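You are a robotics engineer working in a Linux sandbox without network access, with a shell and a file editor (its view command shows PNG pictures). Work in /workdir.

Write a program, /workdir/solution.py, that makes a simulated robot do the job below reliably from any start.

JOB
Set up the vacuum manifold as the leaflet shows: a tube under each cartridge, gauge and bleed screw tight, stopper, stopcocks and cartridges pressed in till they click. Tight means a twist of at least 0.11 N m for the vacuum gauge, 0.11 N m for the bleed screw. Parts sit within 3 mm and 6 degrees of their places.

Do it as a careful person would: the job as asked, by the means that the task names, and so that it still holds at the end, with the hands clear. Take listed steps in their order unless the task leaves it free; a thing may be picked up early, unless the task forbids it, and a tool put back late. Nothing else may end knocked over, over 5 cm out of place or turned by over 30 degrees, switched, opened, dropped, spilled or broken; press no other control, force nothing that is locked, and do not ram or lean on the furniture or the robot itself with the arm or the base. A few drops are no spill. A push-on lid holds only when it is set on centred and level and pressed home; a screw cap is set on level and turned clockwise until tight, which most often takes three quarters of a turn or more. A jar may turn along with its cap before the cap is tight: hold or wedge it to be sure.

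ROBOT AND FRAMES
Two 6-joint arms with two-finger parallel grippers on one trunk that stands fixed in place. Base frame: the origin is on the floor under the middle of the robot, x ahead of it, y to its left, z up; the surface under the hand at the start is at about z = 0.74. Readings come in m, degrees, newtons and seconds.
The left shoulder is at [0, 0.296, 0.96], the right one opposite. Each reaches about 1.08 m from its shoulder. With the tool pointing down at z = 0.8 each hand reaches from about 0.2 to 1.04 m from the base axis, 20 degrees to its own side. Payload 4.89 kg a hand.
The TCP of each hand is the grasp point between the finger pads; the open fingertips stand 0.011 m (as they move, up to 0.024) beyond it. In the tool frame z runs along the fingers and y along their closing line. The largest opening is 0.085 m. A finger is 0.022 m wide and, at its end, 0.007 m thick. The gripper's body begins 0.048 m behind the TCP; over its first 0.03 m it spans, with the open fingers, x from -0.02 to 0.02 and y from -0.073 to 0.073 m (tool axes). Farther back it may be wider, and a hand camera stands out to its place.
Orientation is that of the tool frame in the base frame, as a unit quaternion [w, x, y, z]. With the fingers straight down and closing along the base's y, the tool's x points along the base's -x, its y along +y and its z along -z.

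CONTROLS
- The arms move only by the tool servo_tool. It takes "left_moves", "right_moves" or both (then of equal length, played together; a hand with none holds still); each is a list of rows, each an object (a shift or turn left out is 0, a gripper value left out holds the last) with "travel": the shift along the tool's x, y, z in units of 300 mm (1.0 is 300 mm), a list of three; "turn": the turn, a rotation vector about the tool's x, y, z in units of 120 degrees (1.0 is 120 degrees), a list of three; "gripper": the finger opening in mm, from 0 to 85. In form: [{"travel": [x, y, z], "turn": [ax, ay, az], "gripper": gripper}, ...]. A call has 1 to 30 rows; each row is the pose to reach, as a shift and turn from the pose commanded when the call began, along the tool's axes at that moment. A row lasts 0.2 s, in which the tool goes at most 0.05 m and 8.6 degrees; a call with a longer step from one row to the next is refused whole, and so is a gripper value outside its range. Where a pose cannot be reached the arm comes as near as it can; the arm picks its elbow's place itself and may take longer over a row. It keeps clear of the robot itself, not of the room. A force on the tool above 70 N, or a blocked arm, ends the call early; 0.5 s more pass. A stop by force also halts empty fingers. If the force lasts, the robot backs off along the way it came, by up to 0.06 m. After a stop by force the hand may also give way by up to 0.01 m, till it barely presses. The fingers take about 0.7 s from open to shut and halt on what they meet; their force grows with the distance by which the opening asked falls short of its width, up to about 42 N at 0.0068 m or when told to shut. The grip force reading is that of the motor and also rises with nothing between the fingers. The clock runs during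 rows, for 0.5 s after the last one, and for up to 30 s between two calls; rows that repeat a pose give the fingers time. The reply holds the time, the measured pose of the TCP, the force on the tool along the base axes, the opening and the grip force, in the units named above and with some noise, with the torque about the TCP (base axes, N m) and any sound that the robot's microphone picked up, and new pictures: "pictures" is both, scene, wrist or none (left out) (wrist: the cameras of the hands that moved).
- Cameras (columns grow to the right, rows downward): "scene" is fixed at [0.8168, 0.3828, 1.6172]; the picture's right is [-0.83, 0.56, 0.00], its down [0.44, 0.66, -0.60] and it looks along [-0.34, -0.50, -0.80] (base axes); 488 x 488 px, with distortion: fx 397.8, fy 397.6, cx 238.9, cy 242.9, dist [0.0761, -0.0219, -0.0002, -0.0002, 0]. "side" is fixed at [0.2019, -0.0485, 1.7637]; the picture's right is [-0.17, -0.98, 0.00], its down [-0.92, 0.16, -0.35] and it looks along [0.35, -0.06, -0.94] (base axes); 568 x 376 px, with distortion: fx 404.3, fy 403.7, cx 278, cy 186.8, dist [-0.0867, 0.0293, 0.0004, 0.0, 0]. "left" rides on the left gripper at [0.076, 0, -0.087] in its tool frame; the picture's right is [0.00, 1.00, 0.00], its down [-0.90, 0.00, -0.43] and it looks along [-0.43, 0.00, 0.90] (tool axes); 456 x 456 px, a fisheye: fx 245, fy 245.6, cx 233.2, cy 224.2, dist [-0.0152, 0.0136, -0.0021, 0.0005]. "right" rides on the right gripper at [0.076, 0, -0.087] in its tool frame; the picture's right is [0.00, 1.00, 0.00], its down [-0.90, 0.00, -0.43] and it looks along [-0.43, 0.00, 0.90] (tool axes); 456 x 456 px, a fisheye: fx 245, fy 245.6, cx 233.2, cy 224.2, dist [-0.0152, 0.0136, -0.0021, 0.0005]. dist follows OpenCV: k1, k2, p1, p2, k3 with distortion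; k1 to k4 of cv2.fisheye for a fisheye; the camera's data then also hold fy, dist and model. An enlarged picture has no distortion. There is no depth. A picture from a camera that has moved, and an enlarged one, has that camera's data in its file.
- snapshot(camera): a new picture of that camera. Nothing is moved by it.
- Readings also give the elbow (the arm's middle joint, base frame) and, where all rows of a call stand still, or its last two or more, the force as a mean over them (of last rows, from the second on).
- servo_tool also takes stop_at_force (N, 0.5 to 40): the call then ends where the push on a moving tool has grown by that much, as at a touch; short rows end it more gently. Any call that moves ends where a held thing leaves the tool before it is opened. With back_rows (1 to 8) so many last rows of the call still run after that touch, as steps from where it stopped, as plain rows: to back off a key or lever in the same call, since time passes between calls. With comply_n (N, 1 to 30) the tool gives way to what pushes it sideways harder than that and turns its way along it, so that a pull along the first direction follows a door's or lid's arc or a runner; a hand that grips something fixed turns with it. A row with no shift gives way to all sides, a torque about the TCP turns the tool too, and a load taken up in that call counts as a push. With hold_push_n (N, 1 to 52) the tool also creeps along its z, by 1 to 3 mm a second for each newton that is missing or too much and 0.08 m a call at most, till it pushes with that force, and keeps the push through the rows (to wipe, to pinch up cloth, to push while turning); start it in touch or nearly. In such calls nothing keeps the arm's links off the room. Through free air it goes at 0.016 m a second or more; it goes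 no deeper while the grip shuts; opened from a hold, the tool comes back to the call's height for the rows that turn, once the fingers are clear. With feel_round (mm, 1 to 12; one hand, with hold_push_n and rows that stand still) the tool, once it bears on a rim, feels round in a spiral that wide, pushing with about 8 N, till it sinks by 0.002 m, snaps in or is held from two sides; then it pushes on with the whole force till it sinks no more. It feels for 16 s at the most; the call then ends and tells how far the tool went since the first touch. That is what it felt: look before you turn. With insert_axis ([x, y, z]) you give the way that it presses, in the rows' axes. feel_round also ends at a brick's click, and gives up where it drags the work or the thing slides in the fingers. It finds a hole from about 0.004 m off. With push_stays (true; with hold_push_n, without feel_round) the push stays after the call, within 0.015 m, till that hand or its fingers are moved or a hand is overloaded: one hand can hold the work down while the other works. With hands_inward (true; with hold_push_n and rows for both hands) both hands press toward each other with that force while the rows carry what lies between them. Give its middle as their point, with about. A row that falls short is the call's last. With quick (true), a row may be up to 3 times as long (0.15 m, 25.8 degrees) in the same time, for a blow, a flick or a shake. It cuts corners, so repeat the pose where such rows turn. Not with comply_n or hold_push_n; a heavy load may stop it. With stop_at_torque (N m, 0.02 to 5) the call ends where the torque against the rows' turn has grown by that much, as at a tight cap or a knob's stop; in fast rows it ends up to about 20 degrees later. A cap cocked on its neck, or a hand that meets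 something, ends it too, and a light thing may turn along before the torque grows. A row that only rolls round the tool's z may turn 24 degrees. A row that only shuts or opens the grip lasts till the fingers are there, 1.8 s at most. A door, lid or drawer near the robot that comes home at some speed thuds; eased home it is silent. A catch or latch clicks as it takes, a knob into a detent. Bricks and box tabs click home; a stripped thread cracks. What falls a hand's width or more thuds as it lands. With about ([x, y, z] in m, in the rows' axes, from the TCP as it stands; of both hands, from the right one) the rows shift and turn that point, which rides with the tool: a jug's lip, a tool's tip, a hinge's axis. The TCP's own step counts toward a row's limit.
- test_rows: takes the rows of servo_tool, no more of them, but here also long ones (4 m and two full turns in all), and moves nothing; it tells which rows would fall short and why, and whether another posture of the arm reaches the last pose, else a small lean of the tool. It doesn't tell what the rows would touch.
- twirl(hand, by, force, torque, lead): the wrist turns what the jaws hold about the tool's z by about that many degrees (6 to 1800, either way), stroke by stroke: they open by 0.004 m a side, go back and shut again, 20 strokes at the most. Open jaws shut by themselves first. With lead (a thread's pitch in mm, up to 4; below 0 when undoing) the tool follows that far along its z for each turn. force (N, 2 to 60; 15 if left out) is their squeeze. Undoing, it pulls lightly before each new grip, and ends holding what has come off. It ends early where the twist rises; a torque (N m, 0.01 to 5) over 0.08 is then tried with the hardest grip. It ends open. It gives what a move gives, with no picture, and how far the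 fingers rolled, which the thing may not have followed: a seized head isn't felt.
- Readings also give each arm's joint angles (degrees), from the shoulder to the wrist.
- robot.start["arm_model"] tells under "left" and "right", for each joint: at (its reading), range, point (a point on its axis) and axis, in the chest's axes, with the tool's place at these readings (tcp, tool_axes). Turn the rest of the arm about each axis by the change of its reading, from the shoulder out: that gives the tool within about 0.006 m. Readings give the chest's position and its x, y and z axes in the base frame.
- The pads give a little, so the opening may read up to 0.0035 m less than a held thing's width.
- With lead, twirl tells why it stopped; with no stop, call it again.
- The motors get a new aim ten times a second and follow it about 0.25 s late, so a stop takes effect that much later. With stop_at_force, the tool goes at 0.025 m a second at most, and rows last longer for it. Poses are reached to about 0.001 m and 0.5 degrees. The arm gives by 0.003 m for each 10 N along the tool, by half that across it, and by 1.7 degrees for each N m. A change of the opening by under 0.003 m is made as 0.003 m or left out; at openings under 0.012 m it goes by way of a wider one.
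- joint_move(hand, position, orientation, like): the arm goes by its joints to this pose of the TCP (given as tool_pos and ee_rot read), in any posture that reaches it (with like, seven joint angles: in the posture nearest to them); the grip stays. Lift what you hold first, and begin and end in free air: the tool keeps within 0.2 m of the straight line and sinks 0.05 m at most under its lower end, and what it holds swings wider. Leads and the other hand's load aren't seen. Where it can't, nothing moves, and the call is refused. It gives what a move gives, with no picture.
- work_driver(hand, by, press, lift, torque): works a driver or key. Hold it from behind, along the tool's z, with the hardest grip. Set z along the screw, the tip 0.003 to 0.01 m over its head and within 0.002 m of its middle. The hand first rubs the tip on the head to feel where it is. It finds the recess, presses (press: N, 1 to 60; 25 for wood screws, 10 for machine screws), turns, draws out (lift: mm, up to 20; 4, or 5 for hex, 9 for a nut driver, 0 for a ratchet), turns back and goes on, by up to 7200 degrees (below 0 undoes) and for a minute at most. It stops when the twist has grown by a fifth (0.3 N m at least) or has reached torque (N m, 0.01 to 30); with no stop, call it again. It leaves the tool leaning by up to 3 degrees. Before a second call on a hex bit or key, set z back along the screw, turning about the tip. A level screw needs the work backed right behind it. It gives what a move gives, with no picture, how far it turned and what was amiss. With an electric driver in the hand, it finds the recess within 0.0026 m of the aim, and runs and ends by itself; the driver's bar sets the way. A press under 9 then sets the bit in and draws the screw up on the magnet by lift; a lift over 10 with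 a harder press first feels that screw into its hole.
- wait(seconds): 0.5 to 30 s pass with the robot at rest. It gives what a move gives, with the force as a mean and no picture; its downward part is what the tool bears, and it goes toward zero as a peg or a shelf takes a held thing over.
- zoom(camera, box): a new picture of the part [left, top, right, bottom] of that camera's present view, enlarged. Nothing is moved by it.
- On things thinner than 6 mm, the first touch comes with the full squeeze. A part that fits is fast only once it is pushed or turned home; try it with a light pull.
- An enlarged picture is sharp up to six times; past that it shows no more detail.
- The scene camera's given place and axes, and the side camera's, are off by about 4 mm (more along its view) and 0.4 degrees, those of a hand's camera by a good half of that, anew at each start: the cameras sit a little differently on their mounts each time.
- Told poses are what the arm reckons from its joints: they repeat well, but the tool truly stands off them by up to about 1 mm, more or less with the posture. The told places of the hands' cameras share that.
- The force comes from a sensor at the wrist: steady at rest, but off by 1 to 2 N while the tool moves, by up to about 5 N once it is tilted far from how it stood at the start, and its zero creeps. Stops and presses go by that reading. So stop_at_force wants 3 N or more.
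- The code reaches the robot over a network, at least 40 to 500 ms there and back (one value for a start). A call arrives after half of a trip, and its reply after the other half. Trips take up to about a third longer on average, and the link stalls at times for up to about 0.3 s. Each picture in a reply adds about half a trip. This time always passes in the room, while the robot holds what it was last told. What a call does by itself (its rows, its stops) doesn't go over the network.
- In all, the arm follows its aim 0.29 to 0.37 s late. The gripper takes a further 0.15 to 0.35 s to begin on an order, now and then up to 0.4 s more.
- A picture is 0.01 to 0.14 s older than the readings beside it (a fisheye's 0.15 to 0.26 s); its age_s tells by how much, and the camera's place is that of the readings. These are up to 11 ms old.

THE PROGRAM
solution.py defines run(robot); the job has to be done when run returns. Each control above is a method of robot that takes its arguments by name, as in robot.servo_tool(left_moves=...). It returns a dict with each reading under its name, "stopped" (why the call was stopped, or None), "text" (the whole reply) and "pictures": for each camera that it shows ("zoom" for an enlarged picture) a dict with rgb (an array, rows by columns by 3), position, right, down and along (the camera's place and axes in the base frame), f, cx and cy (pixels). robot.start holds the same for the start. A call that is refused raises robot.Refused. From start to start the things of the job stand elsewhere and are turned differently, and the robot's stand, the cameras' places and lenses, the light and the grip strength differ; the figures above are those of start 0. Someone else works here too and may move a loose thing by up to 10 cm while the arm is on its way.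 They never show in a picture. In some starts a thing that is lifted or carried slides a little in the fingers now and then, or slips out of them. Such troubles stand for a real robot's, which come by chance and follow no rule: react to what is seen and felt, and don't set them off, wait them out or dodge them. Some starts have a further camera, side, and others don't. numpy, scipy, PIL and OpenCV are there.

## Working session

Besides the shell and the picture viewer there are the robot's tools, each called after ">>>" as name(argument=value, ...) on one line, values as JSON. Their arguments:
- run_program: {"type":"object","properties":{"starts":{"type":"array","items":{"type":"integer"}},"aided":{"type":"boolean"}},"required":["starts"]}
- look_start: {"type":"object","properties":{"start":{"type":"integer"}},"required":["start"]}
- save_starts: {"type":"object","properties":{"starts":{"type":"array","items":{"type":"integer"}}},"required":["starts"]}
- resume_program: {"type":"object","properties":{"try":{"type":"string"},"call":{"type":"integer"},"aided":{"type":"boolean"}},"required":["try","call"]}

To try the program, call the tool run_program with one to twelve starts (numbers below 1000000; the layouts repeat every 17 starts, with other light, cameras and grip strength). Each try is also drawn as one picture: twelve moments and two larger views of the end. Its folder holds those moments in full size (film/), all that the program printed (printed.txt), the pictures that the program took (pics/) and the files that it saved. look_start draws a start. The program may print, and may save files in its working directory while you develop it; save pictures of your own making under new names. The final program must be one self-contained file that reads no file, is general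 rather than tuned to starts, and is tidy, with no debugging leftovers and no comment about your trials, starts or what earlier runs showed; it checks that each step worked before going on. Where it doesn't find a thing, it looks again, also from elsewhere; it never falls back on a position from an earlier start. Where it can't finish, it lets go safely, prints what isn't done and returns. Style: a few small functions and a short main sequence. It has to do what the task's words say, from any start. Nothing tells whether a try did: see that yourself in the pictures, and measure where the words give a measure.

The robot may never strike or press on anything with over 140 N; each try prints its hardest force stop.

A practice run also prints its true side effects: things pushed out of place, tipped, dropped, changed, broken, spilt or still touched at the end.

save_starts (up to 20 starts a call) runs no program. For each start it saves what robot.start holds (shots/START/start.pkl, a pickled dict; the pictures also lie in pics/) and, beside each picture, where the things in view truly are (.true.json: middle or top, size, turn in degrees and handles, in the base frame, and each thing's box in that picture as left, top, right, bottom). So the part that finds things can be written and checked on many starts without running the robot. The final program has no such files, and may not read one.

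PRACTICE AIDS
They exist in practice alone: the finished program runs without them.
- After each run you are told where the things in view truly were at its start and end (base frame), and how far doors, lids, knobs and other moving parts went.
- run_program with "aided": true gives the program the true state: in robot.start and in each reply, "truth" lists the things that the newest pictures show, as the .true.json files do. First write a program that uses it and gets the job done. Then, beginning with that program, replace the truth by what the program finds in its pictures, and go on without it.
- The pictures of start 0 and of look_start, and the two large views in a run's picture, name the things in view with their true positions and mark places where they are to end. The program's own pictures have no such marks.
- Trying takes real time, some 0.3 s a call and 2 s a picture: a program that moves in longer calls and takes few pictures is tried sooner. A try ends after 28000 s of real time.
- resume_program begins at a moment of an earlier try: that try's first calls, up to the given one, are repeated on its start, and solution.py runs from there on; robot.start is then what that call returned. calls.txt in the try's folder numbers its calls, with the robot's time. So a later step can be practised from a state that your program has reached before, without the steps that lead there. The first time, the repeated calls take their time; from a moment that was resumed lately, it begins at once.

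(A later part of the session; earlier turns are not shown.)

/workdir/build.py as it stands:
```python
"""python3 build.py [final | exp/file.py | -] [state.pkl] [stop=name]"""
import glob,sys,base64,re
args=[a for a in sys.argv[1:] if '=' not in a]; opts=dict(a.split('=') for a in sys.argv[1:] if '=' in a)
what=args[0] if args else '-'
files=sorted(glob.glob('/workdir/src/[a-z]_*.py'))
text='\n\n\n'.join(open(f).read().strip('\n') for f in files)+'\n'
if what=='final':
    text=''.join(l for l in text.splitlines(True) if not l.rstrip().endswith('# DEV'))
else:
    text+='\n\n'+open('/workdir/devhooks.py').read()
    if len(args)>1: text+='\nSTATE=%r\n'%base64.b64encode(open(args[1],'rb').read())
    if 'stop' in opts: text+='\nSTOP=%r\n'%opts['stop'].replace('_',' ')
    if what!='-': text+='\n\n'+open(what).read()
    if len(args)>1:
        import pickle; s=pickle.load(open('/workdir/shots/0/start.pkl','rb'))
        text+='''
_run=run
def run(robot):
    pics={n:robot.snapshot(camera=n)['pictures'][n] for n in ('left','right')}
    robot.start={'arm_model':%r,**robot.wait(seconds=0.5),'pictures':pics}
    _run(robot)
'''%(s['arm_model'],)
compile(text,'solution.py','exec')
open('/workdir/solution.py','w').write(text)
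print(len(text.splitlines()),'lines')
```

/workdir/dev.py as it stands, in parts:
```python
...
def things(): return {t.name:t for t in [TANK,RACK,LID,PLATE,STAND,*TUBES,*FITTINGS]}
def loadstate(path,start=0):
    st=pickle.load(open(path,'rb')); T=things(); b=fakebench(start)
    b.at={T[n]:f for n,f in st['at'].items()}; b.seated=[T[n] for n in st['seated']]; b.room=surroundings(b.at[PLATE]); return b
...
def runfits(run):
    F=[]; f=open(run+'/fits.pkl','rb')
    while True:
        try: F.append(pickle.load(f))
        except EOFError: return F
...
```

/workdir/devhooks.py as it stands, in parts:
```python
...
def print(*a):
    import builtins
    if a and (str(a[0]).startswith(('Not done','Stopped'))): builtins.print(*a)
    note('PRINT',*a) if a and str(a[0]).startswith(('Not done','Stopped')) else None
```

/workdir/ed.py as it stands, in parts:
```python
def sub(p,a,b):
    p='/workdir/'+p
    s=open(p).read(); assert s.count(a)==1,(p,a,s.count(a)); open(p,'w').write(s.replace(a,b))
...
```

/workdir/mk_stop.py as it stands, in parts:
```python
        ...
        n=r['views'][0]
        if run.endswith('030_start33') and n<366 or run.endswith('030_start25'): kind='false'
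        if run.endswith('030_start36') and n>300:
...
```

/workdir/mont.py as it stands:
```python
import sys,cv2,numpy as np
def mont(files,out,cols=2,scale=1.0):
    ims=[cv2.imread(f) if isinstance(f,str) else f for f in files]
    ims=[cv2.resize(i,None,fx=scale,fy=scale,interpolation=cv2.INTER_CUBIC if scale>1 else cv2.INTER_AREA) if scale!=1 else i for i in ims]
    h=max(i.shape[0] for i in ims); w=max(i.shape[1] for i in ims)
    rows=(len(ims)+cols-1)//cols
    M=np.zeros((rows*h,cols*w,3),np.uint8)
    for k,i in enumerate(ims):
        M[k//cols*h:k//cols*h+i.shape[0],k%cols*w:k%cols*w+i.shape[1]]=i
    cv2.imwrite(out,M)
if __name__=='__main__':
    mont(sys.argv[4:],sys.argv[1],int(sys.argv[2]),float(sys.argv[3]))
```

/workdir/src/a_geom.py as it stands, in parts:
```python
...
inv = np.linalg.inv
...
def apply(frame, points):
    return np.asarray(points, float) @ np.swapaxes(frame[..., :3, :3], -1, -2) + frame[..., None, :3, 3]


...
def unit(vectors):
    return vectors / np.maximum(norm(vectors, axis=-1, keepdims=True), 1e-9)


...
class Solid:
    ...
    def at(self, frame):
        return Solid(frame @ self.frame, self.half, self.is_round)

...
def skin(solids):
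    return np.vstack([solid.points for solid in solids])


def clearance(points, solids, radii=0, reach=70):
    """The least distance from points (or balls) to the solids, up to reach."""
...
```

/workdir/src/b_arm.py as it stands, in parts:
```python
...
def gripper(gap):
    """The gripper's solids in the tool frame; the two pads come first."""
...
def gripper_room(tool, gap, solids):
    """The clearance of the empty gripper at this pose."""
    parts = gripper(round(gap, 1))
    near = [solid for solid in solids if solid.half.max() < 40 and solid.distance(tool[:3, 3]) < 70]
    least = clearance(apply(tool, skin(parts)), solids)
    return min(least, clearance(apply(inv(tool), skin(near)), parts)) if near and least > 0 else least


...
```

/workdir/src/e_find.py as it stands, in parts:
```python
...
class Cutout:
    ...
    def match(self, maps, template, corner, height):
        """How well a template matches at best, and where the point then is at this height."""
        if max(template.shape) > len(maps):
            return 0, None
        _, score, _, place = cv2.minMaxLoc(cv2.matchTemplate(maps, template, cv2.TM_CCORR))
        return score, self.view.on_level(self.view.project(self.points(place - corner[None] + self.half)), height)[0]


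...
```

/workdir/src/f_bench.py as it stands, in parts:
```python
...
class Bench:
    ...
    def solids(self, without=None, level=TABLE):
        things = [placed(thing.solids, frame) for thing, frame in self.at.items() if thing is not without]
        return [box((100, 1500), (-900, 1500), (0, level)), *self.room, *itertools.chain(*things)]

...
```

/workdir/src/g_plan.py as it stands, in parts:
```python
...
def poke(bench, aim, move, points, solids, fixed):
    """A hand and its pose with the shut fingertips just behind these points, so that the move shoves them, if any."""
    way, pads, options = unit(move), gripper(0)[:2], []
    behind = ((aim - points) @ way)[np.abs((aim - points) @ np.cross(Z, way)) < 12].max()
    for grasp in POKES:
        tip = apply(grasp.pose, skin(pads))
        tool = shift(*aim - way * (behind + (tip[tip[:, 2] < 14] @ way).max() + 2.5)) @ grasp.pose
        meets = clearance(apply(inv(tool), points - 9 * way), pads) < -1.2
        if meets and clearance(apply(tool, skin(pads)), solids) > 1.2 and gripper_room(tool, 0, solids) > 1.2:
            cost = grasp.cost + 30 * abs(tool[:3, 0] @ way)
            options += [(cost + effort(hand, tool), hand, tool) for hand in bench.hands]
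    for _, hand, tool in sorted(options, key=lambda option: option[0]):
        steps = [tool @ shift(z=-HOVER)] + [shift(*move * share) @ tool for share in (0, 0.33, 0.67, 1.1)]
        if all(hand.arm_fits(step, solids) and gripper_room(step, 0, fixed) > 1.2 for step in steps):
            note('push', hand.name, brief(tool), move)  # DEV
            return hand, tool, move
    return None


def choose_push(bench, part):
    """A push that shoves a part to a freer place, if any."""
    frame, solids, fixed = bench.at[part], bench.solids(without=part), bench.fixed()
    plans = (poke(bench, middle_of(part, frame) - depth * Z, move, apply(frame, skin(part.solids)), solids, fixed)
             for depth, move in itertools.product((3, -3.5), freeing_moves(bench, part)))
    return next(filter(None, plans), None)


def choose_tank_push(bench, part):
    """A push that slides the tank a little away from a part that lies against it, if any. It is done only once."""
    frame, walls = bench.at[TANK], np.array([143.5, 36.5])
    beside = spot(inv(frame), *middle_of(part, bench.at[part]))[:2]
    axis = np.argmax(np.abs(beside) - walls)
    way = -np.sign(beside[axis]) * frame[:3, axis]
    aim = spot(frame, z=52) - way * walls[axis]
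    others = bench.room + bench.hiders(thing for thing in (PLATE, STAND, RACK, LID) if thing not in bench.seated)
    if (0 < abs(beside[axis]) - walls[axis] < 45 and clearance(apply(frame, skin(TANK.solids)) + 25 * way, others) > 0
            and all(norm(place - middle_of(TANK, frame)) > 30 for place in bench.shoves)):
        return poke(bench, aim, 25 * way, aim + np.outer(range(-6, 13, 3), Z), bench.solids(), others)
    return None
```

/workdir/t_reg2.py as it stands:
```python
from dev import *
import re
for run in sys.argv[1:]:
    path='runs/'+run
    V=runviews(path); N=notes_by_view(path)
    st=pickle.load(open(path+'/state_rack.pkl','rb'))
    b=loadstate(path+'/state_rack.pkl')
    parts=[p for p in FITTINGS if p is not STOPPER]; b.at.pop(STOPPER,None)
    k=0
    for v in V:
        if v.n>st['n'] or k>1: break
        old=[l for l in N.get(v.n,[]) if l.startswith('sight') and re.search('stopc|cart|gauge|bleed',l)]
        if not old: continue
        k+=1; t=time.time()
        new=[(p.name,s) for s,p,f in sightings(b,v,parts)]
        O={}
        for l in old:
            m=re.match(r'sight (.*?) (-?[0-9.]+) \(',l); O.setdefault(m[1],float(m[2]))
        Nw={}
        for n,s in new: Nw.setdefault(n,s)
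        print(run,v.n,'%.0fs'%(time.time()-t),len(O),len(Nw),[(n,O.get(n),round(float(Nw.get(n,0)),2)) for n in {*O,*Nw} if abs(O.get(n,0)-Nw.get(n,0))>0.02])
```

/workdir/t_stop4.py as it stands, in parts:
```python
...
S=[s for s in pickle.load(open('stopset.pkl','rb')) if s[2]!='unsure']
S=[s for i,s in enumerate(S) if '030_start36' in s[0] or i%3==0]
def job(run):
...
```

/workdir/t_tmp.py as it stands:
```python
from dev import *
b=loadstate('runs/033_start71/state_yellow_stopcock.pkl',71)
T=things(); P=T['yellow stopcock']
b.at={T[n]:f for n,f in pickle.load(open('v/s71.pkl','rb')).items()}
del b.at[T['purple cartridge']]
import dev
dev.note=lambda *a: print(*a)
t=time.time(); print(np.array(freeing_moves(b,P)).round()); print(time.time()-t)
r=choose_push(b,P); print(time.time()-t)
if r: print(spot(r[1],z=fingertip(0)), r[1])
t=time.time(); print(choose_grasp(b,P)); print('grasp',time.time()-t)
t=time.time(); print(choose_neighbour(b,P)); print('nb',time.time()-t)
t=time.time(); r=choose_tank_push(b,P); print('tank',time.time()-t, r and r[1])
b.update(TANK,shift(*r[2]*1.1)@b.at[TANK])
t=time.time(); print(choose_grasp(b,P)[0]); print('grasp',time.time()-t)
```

```bash
cd /workdir && cat > t_push.py <<'EOF'
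from dev import *
import dev,re
dev.note=lambda *a: print('   ',*a)
T=things()
for run in ('029_start37','030_start23','030_start25','030_start34','030_start36','031_start42','032_start40','032_start59','033_start87'):
    n=None; cur=None
    for l in open(f'runs/{run}/log.txt'):
        if ' zoom ' in l[:12]: n=int(l.split()[0])
        if l.startswith('## ====='): cur=re.match(r'## ===== (.*) call',l)[1]
        if l.startswith('## push'): break
    name=re.match(r'## push (.*?) (right|left)',l)[1]
    b=loadstate(f'runs/{run}/state_{cur.replace(" ","_")}.pkl',int(run.split('start')[1]))
    r=[r for r in runfits('runs/'+run) if r['thing']==name and max(r['views'])<=n][-1]
    b.at[T[name]]=r['frame']
    print(run,l.strip()); t=time.time(); p=choose_push(b,T[name]); print('    %.1fs'%(time.time()-t),bool(p))
EOF
timeout 280 python3 t_push.py
```

```text
029_start37 ## push blue stopcock right (841.2 -264.1 771.1 yaw -15.0 tilt 160.0) [12.94 48.3   0.  ]
    push right (853.5 -263.9 768.7 yaw -165.0 tilt 180.0) [-12.94  48.3    0.  ]
    1.5s True
030_start23 ## push yellow stopcock right (667.5 -488.4 768.9 yaw -135.0 tilt 140.0) [-12.94  48.3    0.  ]
    push right (667.5 -488.4 768.9 yaw -135.0 tilt 140.0) [-12.94  48.3    0.  ]
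    1.1s True
030_start25 ## push stopper right (683.8 -210.0 775.2 yaw 75.0 tilt 140.0) [-35.36  35.36   0.  ]
    8.3s False
030_start34 ## push purple stopcock right (696.4 -232.8 769.5 yaw 60.0 tilt 140.0) [-21.65  12.5    0.  ]
    1.3s False
030_start36 ## push stopper right (789.9 -438.8 767.3 yaw 90.0 tilt 180.0) [-50.   0.   0.]
    push right (789.9 -438.8 767.3 yaw -90.0 tilt 180.0) [-50.   0.   0.]
    1.7s True
031_start42 ## push purple stopcock right (648.3 -503.9 769.6 yaw -45.0 tilt 140.0) [ 0. 50.  0.]
    push right (673.1 -498.2 769.6 yaw -135.0 tilt 140.0) [-25.   43.3   0. ]
    1.6s True
032_start40 ## push yellow stopcock right (649.9 -490.6 769.8 yaw -45.0 tilt 140.0) [ 0. 50.  0.]
    push right (659.8 -490.6 769.8 yaw -135.0 tilt 140.0) [ 0. 50.  0.]
    1.0s True
032_start59 ## push purple stopcock right (647.4 -503.2 771.0 yaw -45.0 tilt 140.0) [ 0. 50.  0.]
    push right (672.1 -497.6 771.0 yaw -135.0 tilt 140.0) [-25.   43.3   0. ]
    1.6s True
033_start87 ## push stopper right (789.7 -435.6 768.9 yaw -75.0 tilt 160.0) [-48.3  -12.94   0.  ]
    push right (790.9 -439.0 766.5 yaw -90.0 tilt 180.0) [-50.   0.   0.]
    1.3s True
```

```bash
cd /workdir && timeout 250 python3 t_reg2.py 033_start44
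```

```text
033_start44 23 2s 10 3 [('green stopcock', 0.66, 0.68), ('purple cartridge', 0.62, 0.0), ('gauge', 0.35, 0.32), ('red cartridge', 0.73, 0.0), ('red stopcock', 0.67, 0.0), ('blue stopcock', 0.64, 0.0), ('blue cartridge', 0.71, 0.0), ('yellow cartridge', 0.45, 0.0), ('bleed screw', 0.78, 0.0)]
033_start44 25 19s 10 10 []
```

```bash
cd /workdir && python3 - <<'EOF'
from ed import *
sub('src/g_plan.py','''        meets = clearance(apply(inv(tool), points - 9 * way), pads) < -1.2
        if meets and clearance(apply(tool, skin(pads)), solids) > 1.2 and gripper_room(tool, 0, solids) > 1.2:''','''        if clearance(apply(tool, pads), solids) > 1.2 and gripper_room(tool, 0, solids) > 1.2:''')
sub('src/g_plan.py','''    way, pads, options = unit(move), gripper(0)[:2], []''','''    way, pads, options = unit(move), skin(gripper(0)[:2]), []''')
sub('src/g_plan.py','''        tip = apply(grasp.pose, skin(pads))''','''        tip = apply(grasp.pose, pads)''')
sub('src/g_plan.py','''aim + np.outer(range(-6, 13, 3), Z), bench.solids(), others)''','''aim[None], bench.solids(), others)''')
EOF
timeout 280 python3 t_push.py;  timeout 200 python3 t_tmp.py | tail -12
```

```text
029_start37 ## push blue stopcock right (841.2 -264.1 771.1 yaw -15.0 tilt 160.0) [12.94 48.3   0.  ]
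    push right (853.5 -263.9 768.7 yaw -165.0 tilt 180.0) [-12.94  48.3    0.  ]
    1.9s True
030_start23 ## push yellow stopcock right (667.5 -488.4 768.9 yaw -135.0 tilt 140.0) [-12.94  48.3    0.  ]
    push right (667.5 -488.4 768.9 yaw -135.0 tilt 140.0) [-12.94  48.3    0.  ]
    1.1s True
030_start25 ## push stopper right (683.8 -210.0 775.2 yaw 75.0 tilt 140.0) [-35.36  35.36   0.  ]
    25.8s False
030_start34 ## push purple stopcock right (696.4 -232.8 769.5 yaw 60.0 tilt 140.0) [-21.65  12.5    0.  ]
    push right (696.4 -232.8 769.5 yaw 60.0 tilt 140.0) [-21.65  12.5    0.  ]
    0.9s True
030_start36 ## push stopper right (789.9 -438.8 767.3 yaw 90.0 tilt 180.0) [-50.   0.   0.]
    push right (789.9 -438.8 767.3 yaw -90.0 tilt 180.0) [-50.   0.   0.]
    2.2s True
031_start42 ## push purple stopcock right (648.3 -503.9 769.6 yaw -45.0 tilt 140.0) [ 0. 50.  0.]
    push right (673.1 -498.2 769.6 yaw -135.0 tilt 140.0) [-25.   43.3   0. ]
    1.5s True
032_start40 ## push yellow stopcock right (649.9 -490.6 769.8 yaw -45.0 tilt 140.0) [ 0. 50.  0.]
    push right (659.8 -490.6 769.8 yaw -135.0 tilt 140.0) [ 0. 50.  0.]
    1.3s True
032_start59 ## push purple stopcock right (647.4 -503.2 771.0 yaw -45.0 tilt 140.0) [ 0. 50.  0.]
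    push right (672.1 -497.6 771.0 yaw -135.0 tilt 140.0) [-25.   43.3   0. ]
    1.7s True
033_start87 ## push stopper right (789.7 -435.6 768.9 yaw -75.0 tilt 160.0) [-48.3  -12.94   0.  ]
    push right (790.9 -439.0 766.5 yaw -90.0 tilt 180.0) [-50.   0.   0.]
    1.5s True
(None, None)
grasp 3.871265411376953
None
nb 0.0009992122650146484
push right (713.8 -198.0 819.0 yaw 105.0 tilt 160.0) [-0.74 24.99 -0.  ]
tank 0.4408235549926758 [[  -0.24    0.97   -0.09  713.84]
 [   0.91    0.26    0.33 -198.01]
 [   0.34    0.     -0.94  819.04]
 [   0.      0.      0.      1.  ]]
plan yellow stopcock right shift w 35 less 0 room 2.9637842596561796 (682.5 -193.4 767.4 yaw 90.5 tilt 178.1)
<dev.Hand object at 0x7f87d6e68b90>
grasp 1.022888422012329
```

```bash
cd /workdir && python3 build.py final && python3 -c "import solution" && rm -rf src_ctx11b && cp -r src src_final1 && cp solution.py v/final1.py
```

```text
1935 lines
```

>>> run_program(starts=[102,103,104,105,106,107,108,109,110,111,112,113])

```text
start 102: the program ran to its end; ended at 1703 s after 636 calls; force stops 0; side effects: none; picture: runs/038_start102/film.png
truly, at the start (base frame, m): manifold tank middle [0.616, -0.025, 0.788], turned -92.0 degrees; collection rack middle [0.723, -0.024, 0.778], turned -91.0 degrees; manifold lid middle [0.498, -0.024, 0.755], turned -87.0 degrees; collection tube middle [0.484, 0.203, 0.781], turned -93.0 degrees; collection tube middle [0.522, 0.201, 0.781], turned -93.0 degrees; collection tube middle [0.56, 0.198, 0.781], turned -93.0 degrees; collection tube middle [0.598, 0.196, 0.781], turned -93.0 degrees; collection tube middle [0.636, 0.194, 0.781], turned -93.0 degrees; red stopcock middle [0.752, -0.328, 0.745], turned -109.0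 degrees; red cartridge middle [0.448, -0.382, 0.749], turned -104.0 degrees; yellow stopcock middle [0.408, -0.158, 0.745], turned 19.0 degrees; yellow cartridge middle [0.814, -0.105, 0.749], turned -107.0 degrees; green stopcock middle [0.742, -0.437, 0.745], turned 43.0 degrees; green cartridge middle [0.532, -0.228, 0.749], turned -171.0 degrees; blue stopcock middle [0.576, -0.449, 0.745], turned 83.0 degrees; blue cartridge middle [0.727, -0.219, 0.749], turned 52.0 degrees
truly, at the end (base frame, m): manifold tank middle [0.616, -0.025, 0.788], turned -92.0 degrees; collection rack middle [0.616, -0.015, 0.787], turned -92.0 degrees; manifold lid middle [0.617, -0.014, 0.846], turned -92.0 degrees; collection tube middle [0.615, -0.058, 0.791], turned -91.0 degrees; collection tube middle [0.616, -0.03, 0.791], turned -92.0 degrees; collection tube middle [0.617, -0.002, 0.791], turned -92.0 degrees; collection tube middle [0.617, 0.026, 0.791], turned -91.0 degrees; collection tube middle [0.618, 0.055, 0.791], turned -2.0 degrees; red stopcock middle [0.615, 0.056, 0.87], turned -91.0 degrees; red cartridge middle [0.619, 0.056, 0.915], turned -108.0 degrees; yellow stopcock middle [0.614, 0.028, 0.87], turned -90.0 degrees; yellow cartridge middle [0.618, 0.028, 0.915], turned 59.0 degrees; green stopcock middle [0.614, 0.0, 0.87], turned -91.0 degrees; green cartridge middle [0.617, 0.0, 0.915], turned 178.0 degrees; blue stopcock middle [0.613, -0.028, 0.87], turned -91.0 degrees; blue cartridge middle [0.616, -0.028, 0.915], turned 128.0 degrees
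yellow stopcock: the yellow stopcock does not sit right
Not done: nothing

start 103: the program ran to its end; ended at 1973 s after 731 calls; force stops 0; side effects: none; picture: runs/038_start103/film.png
truly, at the start (base frame, m): manifold tank middle [0.632, -0.031, 0.788], turned -90.0 degrees; collection rack middle [0.73, -0.03, 0.778], turned -90.0 degrees; manifold lid middle [0.4, 0.157, 0.755], turned 88.0 degrees; collection tube middle [0.596, 0.187, 0.781], turned -82.0 degrees; collection tube middle [0.633, 0.192, 0.781], turned -82.0 degrees; collection tube middle [0.671, 0.198, 0.781], turned -82.0 degrees; collection tube middle [0.709, 0.203, 0.781], turned -82.0 degrees; collection tube middle [0.746, 0.209, 0.781], turned -82.0 degrees; red stopcock middle [0.597, -0.411, 0.745], turned 96.0 degrees; red cartridge middle [0.509, -0.285, 0.754], turned -160.0 degrees; yellow stopcock middle [0.528, -0.053, 0.745], turned -143.0 degrees; yellow cartridge middle [0.471, -0.374, 0.749], turned 126.0 degrees; green stopcock middle [0.832, -0.059, 0.745], turned -81.0 degrees; green cartridge middle [0.753, -0.222, 0.749], turned -37.0 degrees; blue stopcock middle [0.652, -0.403, 0.745], turned -142.0 degrees; blue cartridge middle [0.434, -0.098, 0.749], turned 38.0 degrees
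truly, at the end (base frame, m): manifold tank middle [0.632, -0.031, 0.788], turned -90.0 degrees; collection rack middle [0.632, -0.022, 0.787], turned -90.0 degrees; manifold lid middle [0.633, -0.021, 0.846], turned -90.0 degrees; collection tube middle [0.632, 0.047, 0.791], turned 15.0 degrees; collection tube middle [0.632, 0.019, 0.791], turned -119.0 degrees; collection tube middle [0.632, -0.009, 0.791], turned -120.0 degrees; collection tube middle [0.632, -0.036, 0.791], turned -61.0 degrees; collection tube middle [0.632, -0.065, 0.791], turned -75.0 degrees; red stopcock middle [0.63, 0.049, 0.87], turned -88.0 degrees; red cartridge middle [0.633, 0.049, 0.915], turned -99.0 degrees; yellow stopcock middle [0.63, 0.021, 0.87], turned -88.0 degrees; yellow cartridge middle [0.633, 0.021, 0.915], turned 166.0 degrees; green stopcock middle [0.63, -0.007, 0.87], turned -88.0 degrees; green cartridge middle [0.633, -0.007, 0.915], turned 176.0 degrees; blue stopcock middle [0.63, -0.035, 0.87], turned -89.0 degrees; blue cartridge middle [0.633, -0.035, 0.915], turned -91.0 degrees
lid: the lid slipped from the fingers
yellow stopcock: the yellow stopcock slipped from the fingers
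red cartridge: the red cartridge is not where it was
purple cartridge: the purple cartridge did not click
purple cartridge: the purple cartridge is not where it was
Not done: nothing

start 104: the program ran to its end; ended at 1851 s after 698 calls; force stops 0; side effects: none; picture: runs/038_start104/film.png
truly, at the start (base frame, m): manifold tank middle [0.665, -0.1, 0.788], turned -90.0 degrees; collection rack middle [0.769, -0.056, 0.778], turned -93.0 degrees; manifold lid middle [0.463, 0.052, 0.755], turned -73.0 degrees; collection tube middle [0.6, 0.178, 0.781], turned -90.0 degrees; collection tube middle [0.638, 0.178, 0.781], turned -90.0 degrees; collection tube middle [0.676, 0.178, 0.781], turned -90.0 degrees; collection tube middle [0.714, 0.178, 0.781], turned -90.0 degrees; collection tube middle [0.752, 0.178, 0.781], turned -90.0 degrees; red stopcock middle [0.888, -0.168, 0.745], turned -30.0 degrees; red cartridge middle [0.709, -0.483, 0.749], turned -9.0 degrees; yellow stopcock middle [0.388, -0.192, 0.745], turned -58.0 degrees; yellow cartridge middle [0.487, -0.225, 0.749], turned -57.0 degrees; green stopcock middle [0.781, -0.479, 0.745], turned -21.0 degrees; green cartridge middle [0.919, -0.077, 0.749], turned 22.0 degrees; blue stopcock middle [0.628, -0.544, 0.745], turned 152.0 degrees; blue cartridge middle [0.521, -0.36, 0.749], turned -161.0 degrees
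truly, at the end (base frame, m): manifold tank middle [0.665, -0.1, 0.788], turned -90.0 degrees; collection rack middle [0.666, -0.091, 0.787], turned -90.0 degrees; manifold lid middle [0.666, -0.089, 0.846], turned -90.0 degrees; collection tube middle [0.667, -0.021, 0.791], turned 0.0 degrees; collection tube middle [0.666, -0.049, 0.791], turned -120.0 degrees; collection tube middle [0.667, -0.077, 0.791], turned -120.0 degrees; collection tube middle [0.666, -0.105, 0.791], turned -60.0 degrees; collection tube middle [0.666, -0.134, 0.791], turned -90.0 degrees; red stopcock middle [0.662, -0.02, 0.87], turned -89.0 degrees; red cartridge middle [0.666, -0.019, 0.915], turned -12.0 degrees; yellow stopcock middle [0.662, -0.048, 0.87], turned -89.0 degrees; yellow cartridge middle [0.666, -0.047, 0.915], turned -162.0 degrees; green stopcock middle [0.662, -0.076, 0.87], turned -88.0 degrees; green cartridge middle [0.666, -0.076, 0.915], turned -32.0 degrees; blue stopcock middle [0.662, -0.103, 0.87], turned -90.0 degrees; blue cartridge middle [0.666, -0.103, 0.915], turned -106.0 degrees
Not done: nothing

start 105: the program ran to its end; ended at 1527 s after 602 calls; force stops 0; side effects: none; picture: runs/038_start105/film.png
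truly, at the start (base frame, m): manifold tank middle [0.709, -0.042, 0.788], turned -88.0 degrees; collection rack middle [0.816, -0.02, 0.778], turned -88.0 degrees; manifold lid middle [0.593, -0.04, 0.755], turned -90.0 degrees; collection tube middle [0.655, 0.208, 0.781], turned -98.0 degrees; collection tube middle [0.692, 0.203, 0.781], turned -98.0 degrees; collection tube middle [0.73, 0.197, 0.781], turned -98.0 degrees; collection tube middle [0.768, 0.192, 0.781], turned -98.0 degrees; collection tube middle [0.805, 0.186, 0.781], turned -98.0 degrees; red stopcock middle [0.889, -0.085, 0.745], turned -26.0 degrees; red cartridge middle [0.564, -0.268, 0.749], turned -111.0 degrees; yellow stopcock middle [0.789, -0.418, 0.745], turned -42.0 degrees; yellow cartridge middle [0.81, -0.208, 0.749], turned 148.0 degrees; green stopcock middle [0.468, -0.253, 0.745], turned 108.0 degrees; green cartridge middle [0.858, -0.349, 0.749], turned 21.0 degrees; blue stopcock middle [0.856, -0.283, 0.745], turned -29.0 degrees; blue cartridge middle [0.517, -0.059, 0.749], turned -131.0 degrees
truly, at the end (base frame, m): manifold tank middle [0.709, -0.043, 0.788], turned -88.0 degrees; collection rack middle [0.71, -0.033, 0.787], turned -88.0 degrees; manifold lid middle [0.709, -0.033, 0.846], turned -88.0 degrees; collection tube middle [0.711, -0.076, 0.791], turned -104.0 degrees; collection tube middle [0.71, -0.048, 0.791], turned -88.0 degrees; collection tube middle [0.709, -0.02, 0.791], turned -89.0 degrees; collection tube middle [0.708, 0.009, 0.791], turned -88.0 degrees; collection tube middle [0.708, 0.037, 0.791], turned -15.0 degrees; red stopcock middle [0.704, 0.037, 0.87], turned -89.0 degrees; red cartridge middle [0.707, 0.037, 0.915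], turned -104.0 degrees; yellow stopcock middle [0.704, 0.009, 0.87], turned -89.0 degrees; yellow cartridge middle [0.708, 0.009, 0.915], turned 77.0 degrees; green stopcock middle [0.705, -0.019, 0.87], turned -89.0 degrees; green cartridge middle [0.709, -0.019, 0.915], turned -159.0 degrees; blue stopcock middle [0.706, -0.047, 0.87], turned -89.0 degrees; blue cartridge middle [0.71, -0.047, 0.915], turned -105.0 degrees
Not done: nothing

start 106: the program ran to its end; ended at 1780 s after 664 calls; force stops 0; side effects: none; picture: runs/038_start106/film.png
truly, at the start (base frame, m): manifold tank middle [0.594, -0.022, 0.788], turned -93.0 degrees; collection rack middle [0.735, 0.04, 0.778], turned -86.0 degrees; manifold lid middle [0.472, -0.021, 0.755], turned -89.0 degrees; collection tube middle [0.48, 0.25, 0.781], turned -114.0 degrees; collection tube middle [0.515, 0.235, 0.781], turned -114.0 degrees; collection tube middle [0.55, 0.219, 0.781], turned -114.0 degrees; collection tube middle [0.584, 0.203, 0.781], turned -114.0 degrees; collection tube middle [0.619, 0.188, 0.781], turned -114.0 degrees; red stopcock middle [0.666, -0.434, 0.745], turned -40.0 degrees; red cartridge middle [0.415, -0.422, 0.749], turned 107.0 degrees; yellow stopcock middle [0.375, -0.161, 0.745], turned 169.0 degrees; yellow cartridge middle [0.689, -0.202, 0.749], turned 130.0 degrees; green stopcock middle [0.718, -0.141, 0.745], turned -49.0 degrees; green cartridge middle [0.482, -0.251, 0.749], turned 86.0 degrees; blue stopcock middle [0.5, -0.315, 0.745], turned 95.0 degrees; blue cartridge middle [0.633, -0.229, 0.749], turned -176.0 degrees
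truly, at the end (base frame, m): manifold tank middle [0.594, -0.022, 0.788], turned -93.0 degrees; collection rack middle [0.595, -0.013, 0.787], turned -93.0 degrees; manifold lid middle [0.594, -0.012, 0.846], turned -93.0 degrees; collection tube middle [0.593, -0.055, 0.791], turned -109.0 degrees; collection tube middle [0.594, -0.027, 0.791], turned -122.0 degrees; collection tube middle [0.596, 0.001, 0.791], turned -122.0 degrees; collection tube middle [0.597, 0.029, 0.791], turned -122.0 degrees; collection tube middle [0.599, 0.057, 0.791], turned -32.0 degrees; red stopcock middle [0.594, 0.058, 0.87], turned -92.0 degrees; red cartridge middle [0.597, 0.058, 0.915], turned 179.0 degrees; yellow stopcock middle [0.593, 0.03, 0.87], turned -91.0 degrees; yellow cartridge middle [0.596, 0.03, 0.915], turned 160.0 degrees; green stopcock middle [0.591, 0.002, 0.87], turned -92.0 degrees; green cartridge middle [0.595, 0.002, 0.915], turned 163.0 degrees; blue stopcock middle [0.59, -0.026, 0.87], turned -91.0 degrees; blue cartridge middle [0.593, -0.026, 0.915], turned -98.0 degrees
yellow stopcock: the yellow stopcock does not sit right
green stopcock: the green stopcock is not where it was
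Not done: nothing

start 107: the program ran to its end; ended at 1649 s after 644 calls; force stops 0; side effects: none; picture: runs/038_start107/film.png
truly, at the start (base frame, m): manifold tank middle [0.611, -0.04, 0.788], turned -91.0 degrees; collection rack middle [0.819, -0.006, 0.778], turned 42.0 degrees; manifold lid middle [0.423, 0.082, 0.755], turned -82.0 degrees; collection tube middle [0.661, 0.168, 0.781], turned -66.0 degrees; collection tube middle [0.696, 0.184, 0.781], turned -66.0 degrees; collection tube middle [0.731, 0.199, 0.781], turned -66.0 degrees; collection tube middle [0.765, 0.215, 0.781], turned -66.0 degrees; collection tube middle [0.8, 0.23, 0.781], turned -66.0 degrees; red stopcock middle [0.432, -0.158, 0.745], turned -142.0 degrees; red cartridge middle [0.46, -0.233, 0.749], turned 117.0 degrees; yellow stopcock middle [0.699, -0.43, 0.745], turned 32.0 degrees; yellow cartridge middle [0.558, -0.453, 0.749], turned 16.0 degrees; green stopcock middle [0.333, -0.244, 0.745], turned 114.0 degrees; green cartridge middle [0.501, -0.345, 0.749], turned -92.0 degrees; blue stopcock middle [0.476, -0.149, 0.745], turned 163.0 degrees; blue cartridge middle [0.464, -0.413, 0.749], turned -177.0 degrees
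truly, at the end (base frame, m): manifold tank middle [0.611, -0.04, 0.788], turned -91.0 degrees; collection rack middle [0.611, -0.031, 0.787], turned 89.0 degrees; manifold lid middle [0.611, -0.029, 0.846], turned -91.0 degrees; collection tube middle [0.613, 0.039, 0.791], turned 28.0 degrees; collection tube middle [0.612, 0.011, 0.791], turned -61.0 degrees; collection tube middle [0.612, -0.017, 0.791], turned -61.0 degrees; collection tube middle [0.611, -0.045, 0.791], turned -62.0 degrees; collection tube middle [0.611, -0.073, 0.791], turned -62.0 degrees; red stopcock middle [0.61, 0.041, 0.87], turned -91.0 degrees; red cartridge middle [0.613, 0.041, 0.915], turned 163.0 degrees; yellow stopcock middle [0.609, 0.013, 0.87], turned -92.0 degrees; yellow cartridge middle [0.612, 0.013, 0.915], turned -34.0 degrees; green stopcock middle [0.608, -0.015, 0.87], turned -92.0 degrees; green cartridge middle [0.612, -0.015, 0.915], turned -91.0 degrees; blue stopcock middle [0.608, -0.043, 0.87], turned -90.0 degrees; blue cartridge middle [0.611, -0.043, 0.915], turned 165.0 degrees
purple cartridge: the purple cartridge caught on its way in
Not done: nothing

start 108: the program ran to its end; ended at 1738 s after 643 calls; force stops 0; side effects: none; picture: runs/038_start108/film.png
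truly, at the start (base frame, m): manifold tank middle [0.665, -0.05, 0.788], turned -90.0 degrees; collection rack middle [0.78, -0.03, 0.778], turned -90.0 degrees; manifold lid middle [0.463, 0.008, 0.755], turned 95.0 degrees; collection tube middle [0.673, 0.167, 0.781], turned -94.0 degrees; collection tube middle [0.711, 0.164, 0.781], turned -94.0 degrees; collection tube middle [0.749, 0.161, 0.781], turned -94.0 degrees; collection tube middle [0.787, 0.158, 0.781], turned -94.0 degrees; collection tube middle [0.825, 0.156, 0.781], turned -94.0 degrees; red stopcock middle [0.912, 0.016, 0.745], turned -110.0 degrees; red cartridge middle [0.551, -0.369, 0.749], turned -28.0 degrees; yellow stopcock middle [0.652, -0.464, 0.745], turned 178.0 degrees; yellow cartridge middle [0.765, -0.39, 0.749], turned -96.0 degrees; green stopcock middle [0.794, -0.343, 0.745], turned 170.0 degrees; green cartridge middle [0.565, 0.018, 0.749], turned 121.0 degrees; blue stopcock middle [0.709, -0.443, 0.745], turned 45.0 degrees; blue cartridge middle [0.762, -0.191, 0.749], turned 31.0 degrees
truly, at the end (base frame, m): manifold tank middle [0.665, -0.05, 0.788], turned -90.0 degrees; collection rack middle [0.666, -0.041, 0.787], turned -90.0 degrees; manifold lid middle [0.666, -0.04, 0.846], turned -90.0 degrees; collection tube middle [0.667, -0.083, 0.791], turned -90.0 degrees; collection tube middle [0.667, -0.055, 0.791], turned -90.0 degrees; collection tube middle [0.667, -0.027, 0.791], turned -90.0 degrees; collection tube middle [0.666, 0.001, 0.791], turned -90.0 degrees; collection tube middle [0.667, 0.029, 0.791], turned 0.0 degrees; red stopcock middle [0.662, 0.03, 0.87], turned -90.0 degrees; red cartridge middle [0.666, 0.03, 0.915], turned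 -4.0 degrees; yellow stopcock middle [0.662, 0.002, 0.87], turned -91.0 degrees; yellow cartridge middle [0.666, 0.002, 0.915], turned -144.0 degrees; green stopcock middle [0.662, -0.026, 0.87], turned -91.0 degrees; green cartridge middle [0.666, -0.026, 0.915], turned 165.0 degrees; blue stopcock middle [0.662, -0.054, 0.87], turned -90.0 degrees; blue cartridge middle [0.666, -0.054, 0.915], turned 165.0 degrees
Not done: nothing

start 109: the program ran to its end; ended at 1760 s after 675 calls; force stops 0; side effects: none; picture: runs/038_start109/film.png
truly, at the start (base frame, m): manifold tank middle [0.713, -0.031, 0.788], turned -88.0 degrees; collection rack middle [0.83, -0.03, 0.778], turned -90.0 degrees; manifold lid middle [0.558, -0.034, 0.755], turned -82.0 degrees; collection tube middle [0.612, 0.203, 0.781], turned -75.0 degrees; collection tube middle [0.649, 0.213, 0.781], turned -75.0 degrees; collection tube middle [0.685, 0.223, 0.781], turned -75.0 degrees; collection tube middle [0.722, 0.233, 0.781], turned -75.0 degrees; collection tube middle [0.759, 0.243, 0.781], turned -75.0 degrees; red stopcock middle [0.632, -0.223, 0.745], turned 129.0 degrees; red cartridge middle [0.627, -0.446, 0.749], turned 174.0 degrees; yellow stopcock middle [0.598, -0.23, 0.745], turned -83.0 degrees; yellow cartridge middle [0.769, -0.417, 0.749], turned -3.0 degrees; green stopcock middle [0.948, -0.046, 0.745], turned 20.0 degrees; green cartridge middle [0.701, -0.389, 0.749], turned 172.0 degrees; blue stopcock middle [0.828, -0.45, 0.745], turned 155.0 degrees; blue cartridge middle [0.535, -0.256, 0.749], turned -59.0 degrees
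truly, at the end (base frame, m): manifold tank middle [0.713, -0.031, 0.788], turned -88.0 degrees; collection rack middle [0.714, -0.021, 0.787], turned 92.0 degrees; manifold lid middle [0.713, -0.02, 0.846], turned -88.0 degrees; collection tube middle [0.711, 0.049, 0.791], turned 17.0 degrees; collection tube middle [0.712, 0.021, 0.791], turned -58.0 degrees; collection tube middle [0.713, -0.008, 0.791], turned -59.0 degrees; collection tube middle [0.714, -0.035, 0.791], turned -59.0 degrees; collection tube middle [0.715, -0.064, 0.791], turned -72.0 degrees; red stopcock middle [0.707, 0.049, 0.87], turned -88.0 degrees; red cartridge middle [0.711, 0.05, 0.915], turned -178.0 degrees; yellow stopcock middle [0.708, 0.021, 0.87], turned -88.0 degrees; yellow cartridge middle [0.711, 0.022, 0.915], turned 18.0 degrees; green stopcock middle [0.709, -0.007, 0.87], turned -87.0 degrees; green cartridge middle [0.712, -0.006, 0.915], turned -92.0 degrees; blue stopcock middle [0.709, -0.035, 0.87], turned -87.0 degrees; blue cartridge middle [0.713, -0.034, 0.915], turned -87.0 degrees
Not done: nothing

start 110: the program ran to its end; ended at 1793 s after 624 calls; force stops 0; side effects: none; picture: runs/038_start110/film.png
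truly, at the start (base frame, m): manifold tank middle [0.715, -0.05, 0.788], turned -90.0 degrees; collection rack middle [0.822, -0.013, 0.778], turned -90.0 degrees; manifold lid middle [0.49, 0.026, 0.755], turned -16.0 degrees; collection tube middle [0.659, 0.182, 0.781], turned -85.0 degrees; collection tube middle [0.697, 0.185, 0.781], turned -85.0 degrees; collection tube middle [0.734, 0.188, 0.781], turned -85.0 degrees; collection tube middle [0.772, 0.192, 0.781], turned -85.0 degrees; collection tube middle [0.81, 0.195, 0.781], turned -85.0 degrees; red stopcock middle [0.924, 0.008, 0.745], turned 177.0 degrees; red cartridge middle [0.698, -0.457, 0.749], turned 129.0 degrees; yellow stopcock middle [0.438, -0.312, 0.745], turned 146.0 degrees; yellow cartridge middle [0.846, -0.345, 0.749], turned -89.0 degrees; green stopcock middle [0.609, -0.431, 0.745], turned 34.0 degrees; green cartridge middle [0.942, -0.103, 0.749], turned -20.0 degrees; blue stopcock middle [0.613, -0.297, 0.745], turned -124.0 degrees; blue cartridge middle [0.552, -0.305, 0.749], turned -59.0 degrees
truly, at the end (base frame, m): manifold tank middle [0.715, -0.05, 0.788], turned -90.0 degrees; collection rack middle [0.716, -0.04, 0.787], turned 90.0 degrees; manifold lid middle [0.715, -0.039, 0.846], turned -90.0 degrees; collection tube middle [0.717, -0.082, 0.791], turned -90.0 degrees; collection tube middle [0.717, 0.03, 0.791], turned 0.0 degrees; collection tube middle [0.717, 0.002, 0.791], turned 0.0 degrees; collection tube middle [0.717, -0.026, 0.791], turned -90.0 degrees; collection tube middle [0.717, -0.054, 0.791], turned -90.0 degrees; red stopcock middle [0.711, 0.031, 0.87], turned -89.0 degrees; red cartridge middle [0.715, 0.031, 0.915], turned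 -116.0 degrees; yellow stopcock middle [0.711, 0.003, 0.87], turned -89.0 degrees; yellow cartridge middle [0.715, 0.003, 0.915], turned -91.0 degrees; green stopcock middle [0.711, -0.025, 0.87], turned -90.0 degrees; green cartridge middle [0.715, -0.025, 0.915], turned 91.0 degrees; blue stopcock middle [0.712, -0.054, 0.87], turned -88.0 degrees; blue cartridge middle [0.715, -0.053, 0.915], turned -106.0 degrees
tube 5: the tube 5 is not where it was
gauge: the fingers did not close on the gauge
Not done: nothing

start 111: the program ran to its end; ended at 1845 s after 664 calls; force stops 0; side effects: none; picture: runs/038_start111/film.png
truly, at the start (base frame, m): manifold tank middle [0.609, -0.047, 0.788], turned -91.0 degrees; collection rack middle [0.721, 0.026, 0.778], turned -88.0 degrees; manifold lid middle [0.406, -0.026, 0.755], turned -61.0 degrees; collection tube middle [0.478, 0.252, 0.781], turned -110.0 degrees; collection tube middle [0.514, 0.24, 0.781], turned -110.0 degrees; collection tube middle [0.55, 0.227, 0.781], turned -110.0 degrees; collection tube middle [0.585, 0.214, 0.781], turned -110.0 degrees; collection tube middle [0.621, 0.201, 0.781], turned -110.0 degrees; red stopcock middle [0.678, -0.489, 0.745], turned 115.0 degrees; red cartridge middle [0.674, -0.405, 0.754], turned -73.0 degrees; yellow stopcock middle [0.463, -0.27, 0.745], turned 137.0 degrees; yellow cartridge middle [0.394, -0.301, 0.749], turned -59.0 degrees; green stopcock middle [0.818, 0.045, 0.745], turned -159.0 degrees; green cartridge middle [0.496, -0.339, 0.749], turned -107.0 degrees; blue stopcock middle [0.586, -0.443, 0.745], turned 169.0 degrees; blue cartridge middle [0.751, -0.352, 0.749], turned -98.0 degrees
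truly, at the end (base frame, m): manifold tank middle [0.609, -0.047, 0.788], turned -91.0 degrees; collection rack middle [0.61, -0.037, 0.787], turned -91.0 degrees; manifold lid middle [0.61, -0.037, 0.846], turned -91.0 degrees; collection tube middle [0.61, -0.079, 0.791], turned -107.0 degrees; collection tube middle [0.61, -0.051, 0.791], turned -120.0 degrees; collection tube middle [0.611, -0.023, 0.791], turned -120.0 degrees; collection tube middle [0.611, 0.005, 0.791], turned -120.0 degrees; collection tube middle [0.612, 0.033, 0.791], turned -19.0 degrees; red stopcock middle [0.607, 0.033, 0.87], turned -89.0 degrees; red cartridge middle [0.611, 0.033, 0.915], turned 162.0 degrees; yellow stopcock middle [0.607, 0.005, 0.87], turned -90.0 degrees; yellow cartridge middle [0.61, 0.005, 0.915], turned -107.0 degrees; green stopcock middle [0.606, -0.023, 0.87], turned -90.0 degrees; green cartridge middle [0.61, -0.023, 0.915], turned 108.0 degrees; blue stopcock middle [0.606, -0.051, 0.87], turned -90.0 degrees; blue cartridge middle [0.609, -0.051, 0.915], turned 160.0 degrees
gauge: the fingers did not close on the gauge
green stopcock: the green stopcock is not where it was
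green stopcock: the green stopcock is not where it was
Not done: nothing

start 112: the program ran to its end; ended at 1723 s after 614 calls; force stops 0; side effects: none; picture: runs/038_start112/film.png
truly, at the start (base frame, m): manifold tank middle [0.715, -0.05, 0.788], turned -90.0 degrees; collection rack middle [0.83, -0.03, 0.778], turned -90.0 degrees; manifold lid middle [0.486, -0.12, 0.755], turned 3.0 degrees; collection tube middle [0.537, 0.165, 0.781], turned -89.0 degrees; collection tube middle [0.575, 0.165, 0.781], turned -89.0 degrees; collection tube middle [0.613, 0.166, 0.781], turned -89.0 degrees; collection tube middle [0.651, 0.166, 0.781], turned -89.0 degrees; collection tube middle [0.689, 0.167, 0.781], turned -89.0 degrees; red stopcock middle [0.825, -0.201, 0.745], turned 65.0 degrees; red cartridge middle [0.733, -0.404, 0.749], turned 2.0 degrees; yellow stopcock middle [0.507, -0.233, 0.745], turned 44.0 degrees; yellow cartridge middle [0.549, -0.29, 0.749], turned -12.0 degrees; green stopcock middle [0.857, -0.338, 0.745], turned 101.0 degrees; green cartridge middle [0.501, -0.365, 0.749], turned 109.0 degrees; blue stopcock middle [0.889, -0.096, 0.745], turned 92.0 degrees; blue cartridge middle [0.826, -0.416, 0.749], turned 177.0 degrees
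truly, at the end (base frame, m): manifold tank middle [0.715, -0.05, 0.788], turned -90.0 degrees; collection rack middle [0.715, -0.041, 0.787], turned 90.0 degrees; manifold lid middle [0.715, -0.04, 0.846], turned -90.0 degrees; collection tube middle [0.714, 0.028, 0.791], turned 0.0 degrees; collection tube middle [0.715, 0.001, 0.791], turned -118.0 degrees; collection tube middle [0.715, -0.027, 0.791], turned -61.0 degrees; collection tube middle [0.715, -0.055, 0.791], turned -118.0 degrees; collection tube middle [0.715, -0.083, 0.791], turned -90.0 degrees; red stopcock middle [0.711, 0.03, 0.87], turned -91.0 degrees; red cartridge middle [0.715, 0.03, 0.915], turned -30.0 degrees; yellow stopcock middle [0.711, 0.001, 0.87], turned -89.0 degrees; yellow cartridge middle [0.715, 0.002, 0.915], turned -106.0 degrees; green stopcock middle [0.711, -0.027, 0.87], turned -87.0 degrees; green cartridge middle [0.715, -0.026, 0.915], turned 167.0 degrees; blue stopcock middle [0.711, -0.055, 0.87], turned -90.0 degrees; blue cartridge middle [0.715, -0.054, 0.915], turned 165.0 degrees
Not done: nothing

start 113: the program ran to its end; ended at 1465 s after 599 calls; force stops 0; side effects: none; picture: runs/038_start113/film.png
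truly, at the start (base frame, m): manifold tank middle [0.671, -0.093, 0.788], turned -91.0 degrees; collection rack middle [0.813, -0.054, 0.778], turned -90.0 degrees; manifold lid middle [0.544, -0.07, 0.755], turned -90.0 degrees; collection tube middle [0.607, 0.16, 0.781], turned -72.0 degrees; collection tube middle [0.643, 0.171, 0.781], turned -72.0 degrees; collection tube middle [0.679, 0.183, 0.781], turned -72.0 degrees; collection tube middle [0.715, 0.194, 0.781], turned -72.0 degrees; collection tube middle [0.751, 0.206, 0.781], turned -72.0 degrees; red stopcock middle [0.79, -0.49, 0.745], turned -13.0 degrees; red cartridge middle [0.589, -0.497, 0.749], turned 137.0 degrees; yellow stopcock middle [0.754, -0.449, 0.745], turned -42.0 degrees; yellow cartridge middle [0.502, -0.273, 0.749], turned 79.0 degrees; green stopcock middle [0.547, -0.357, 0.745], turned 28.0 degrees; green cartridge middle [0.725, -0.506, 0.749], turned 133.0 degrees; blue stopcock middle [0.797, -0.419, 0.745], turned -165.0 degrees; blue cartridge middle [0.398, -0.295, 0.749], turned -57.0 degrees
truly, at the end (base frame, m): manifold tank middle [0.671, -0.093, 0.788], turned -91.0 degrees; collection rack middle [0.672, -0.084, 0.787], turned -91.0 degrees; manifold lid middle [0.672, -0.084, 0.846], turned -91.0 degrees; collection tube middle [0.674, -0.015, 0.791], turned 27.0 degrees; collection tube middle [0.673, -0.043, 0.791], turned -62.0 degrees; collection tube middle [0.673, -0.071, 0.791], turned -62.0 degrees; collection tube middle [0.672, -0.099, 0.791], turned -62.0 degrees; collection tube middle [0.671, -0.127, 0.791], turned -65.0 degrees; red stopcock middle [0.67, -0.014, 0.87], turned -92.0 degrees; red cartridge middle [0.673, -0.014, 0.915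], turned 162.0 degrees; yellow stopcock middle [0.669, -0.042, 0.87], turned -91.0 degrees; yellow cartridge middle [0.673, -0.042, 0.915], turned -107.0 degrees; green stopcock middle [0.669, -0.07, 0.87], turned -91.0 degrees; green cartridge middle [0.672, -0.07, 0.915], turned 163.0 degrees; blue stopcock middle [0.668, -0.098, 0.87], turned -92.0 degrees; blue cartridge middle [0.671, -0.098, 0.915], turned -108.0 degrees
Not done: nothing
```

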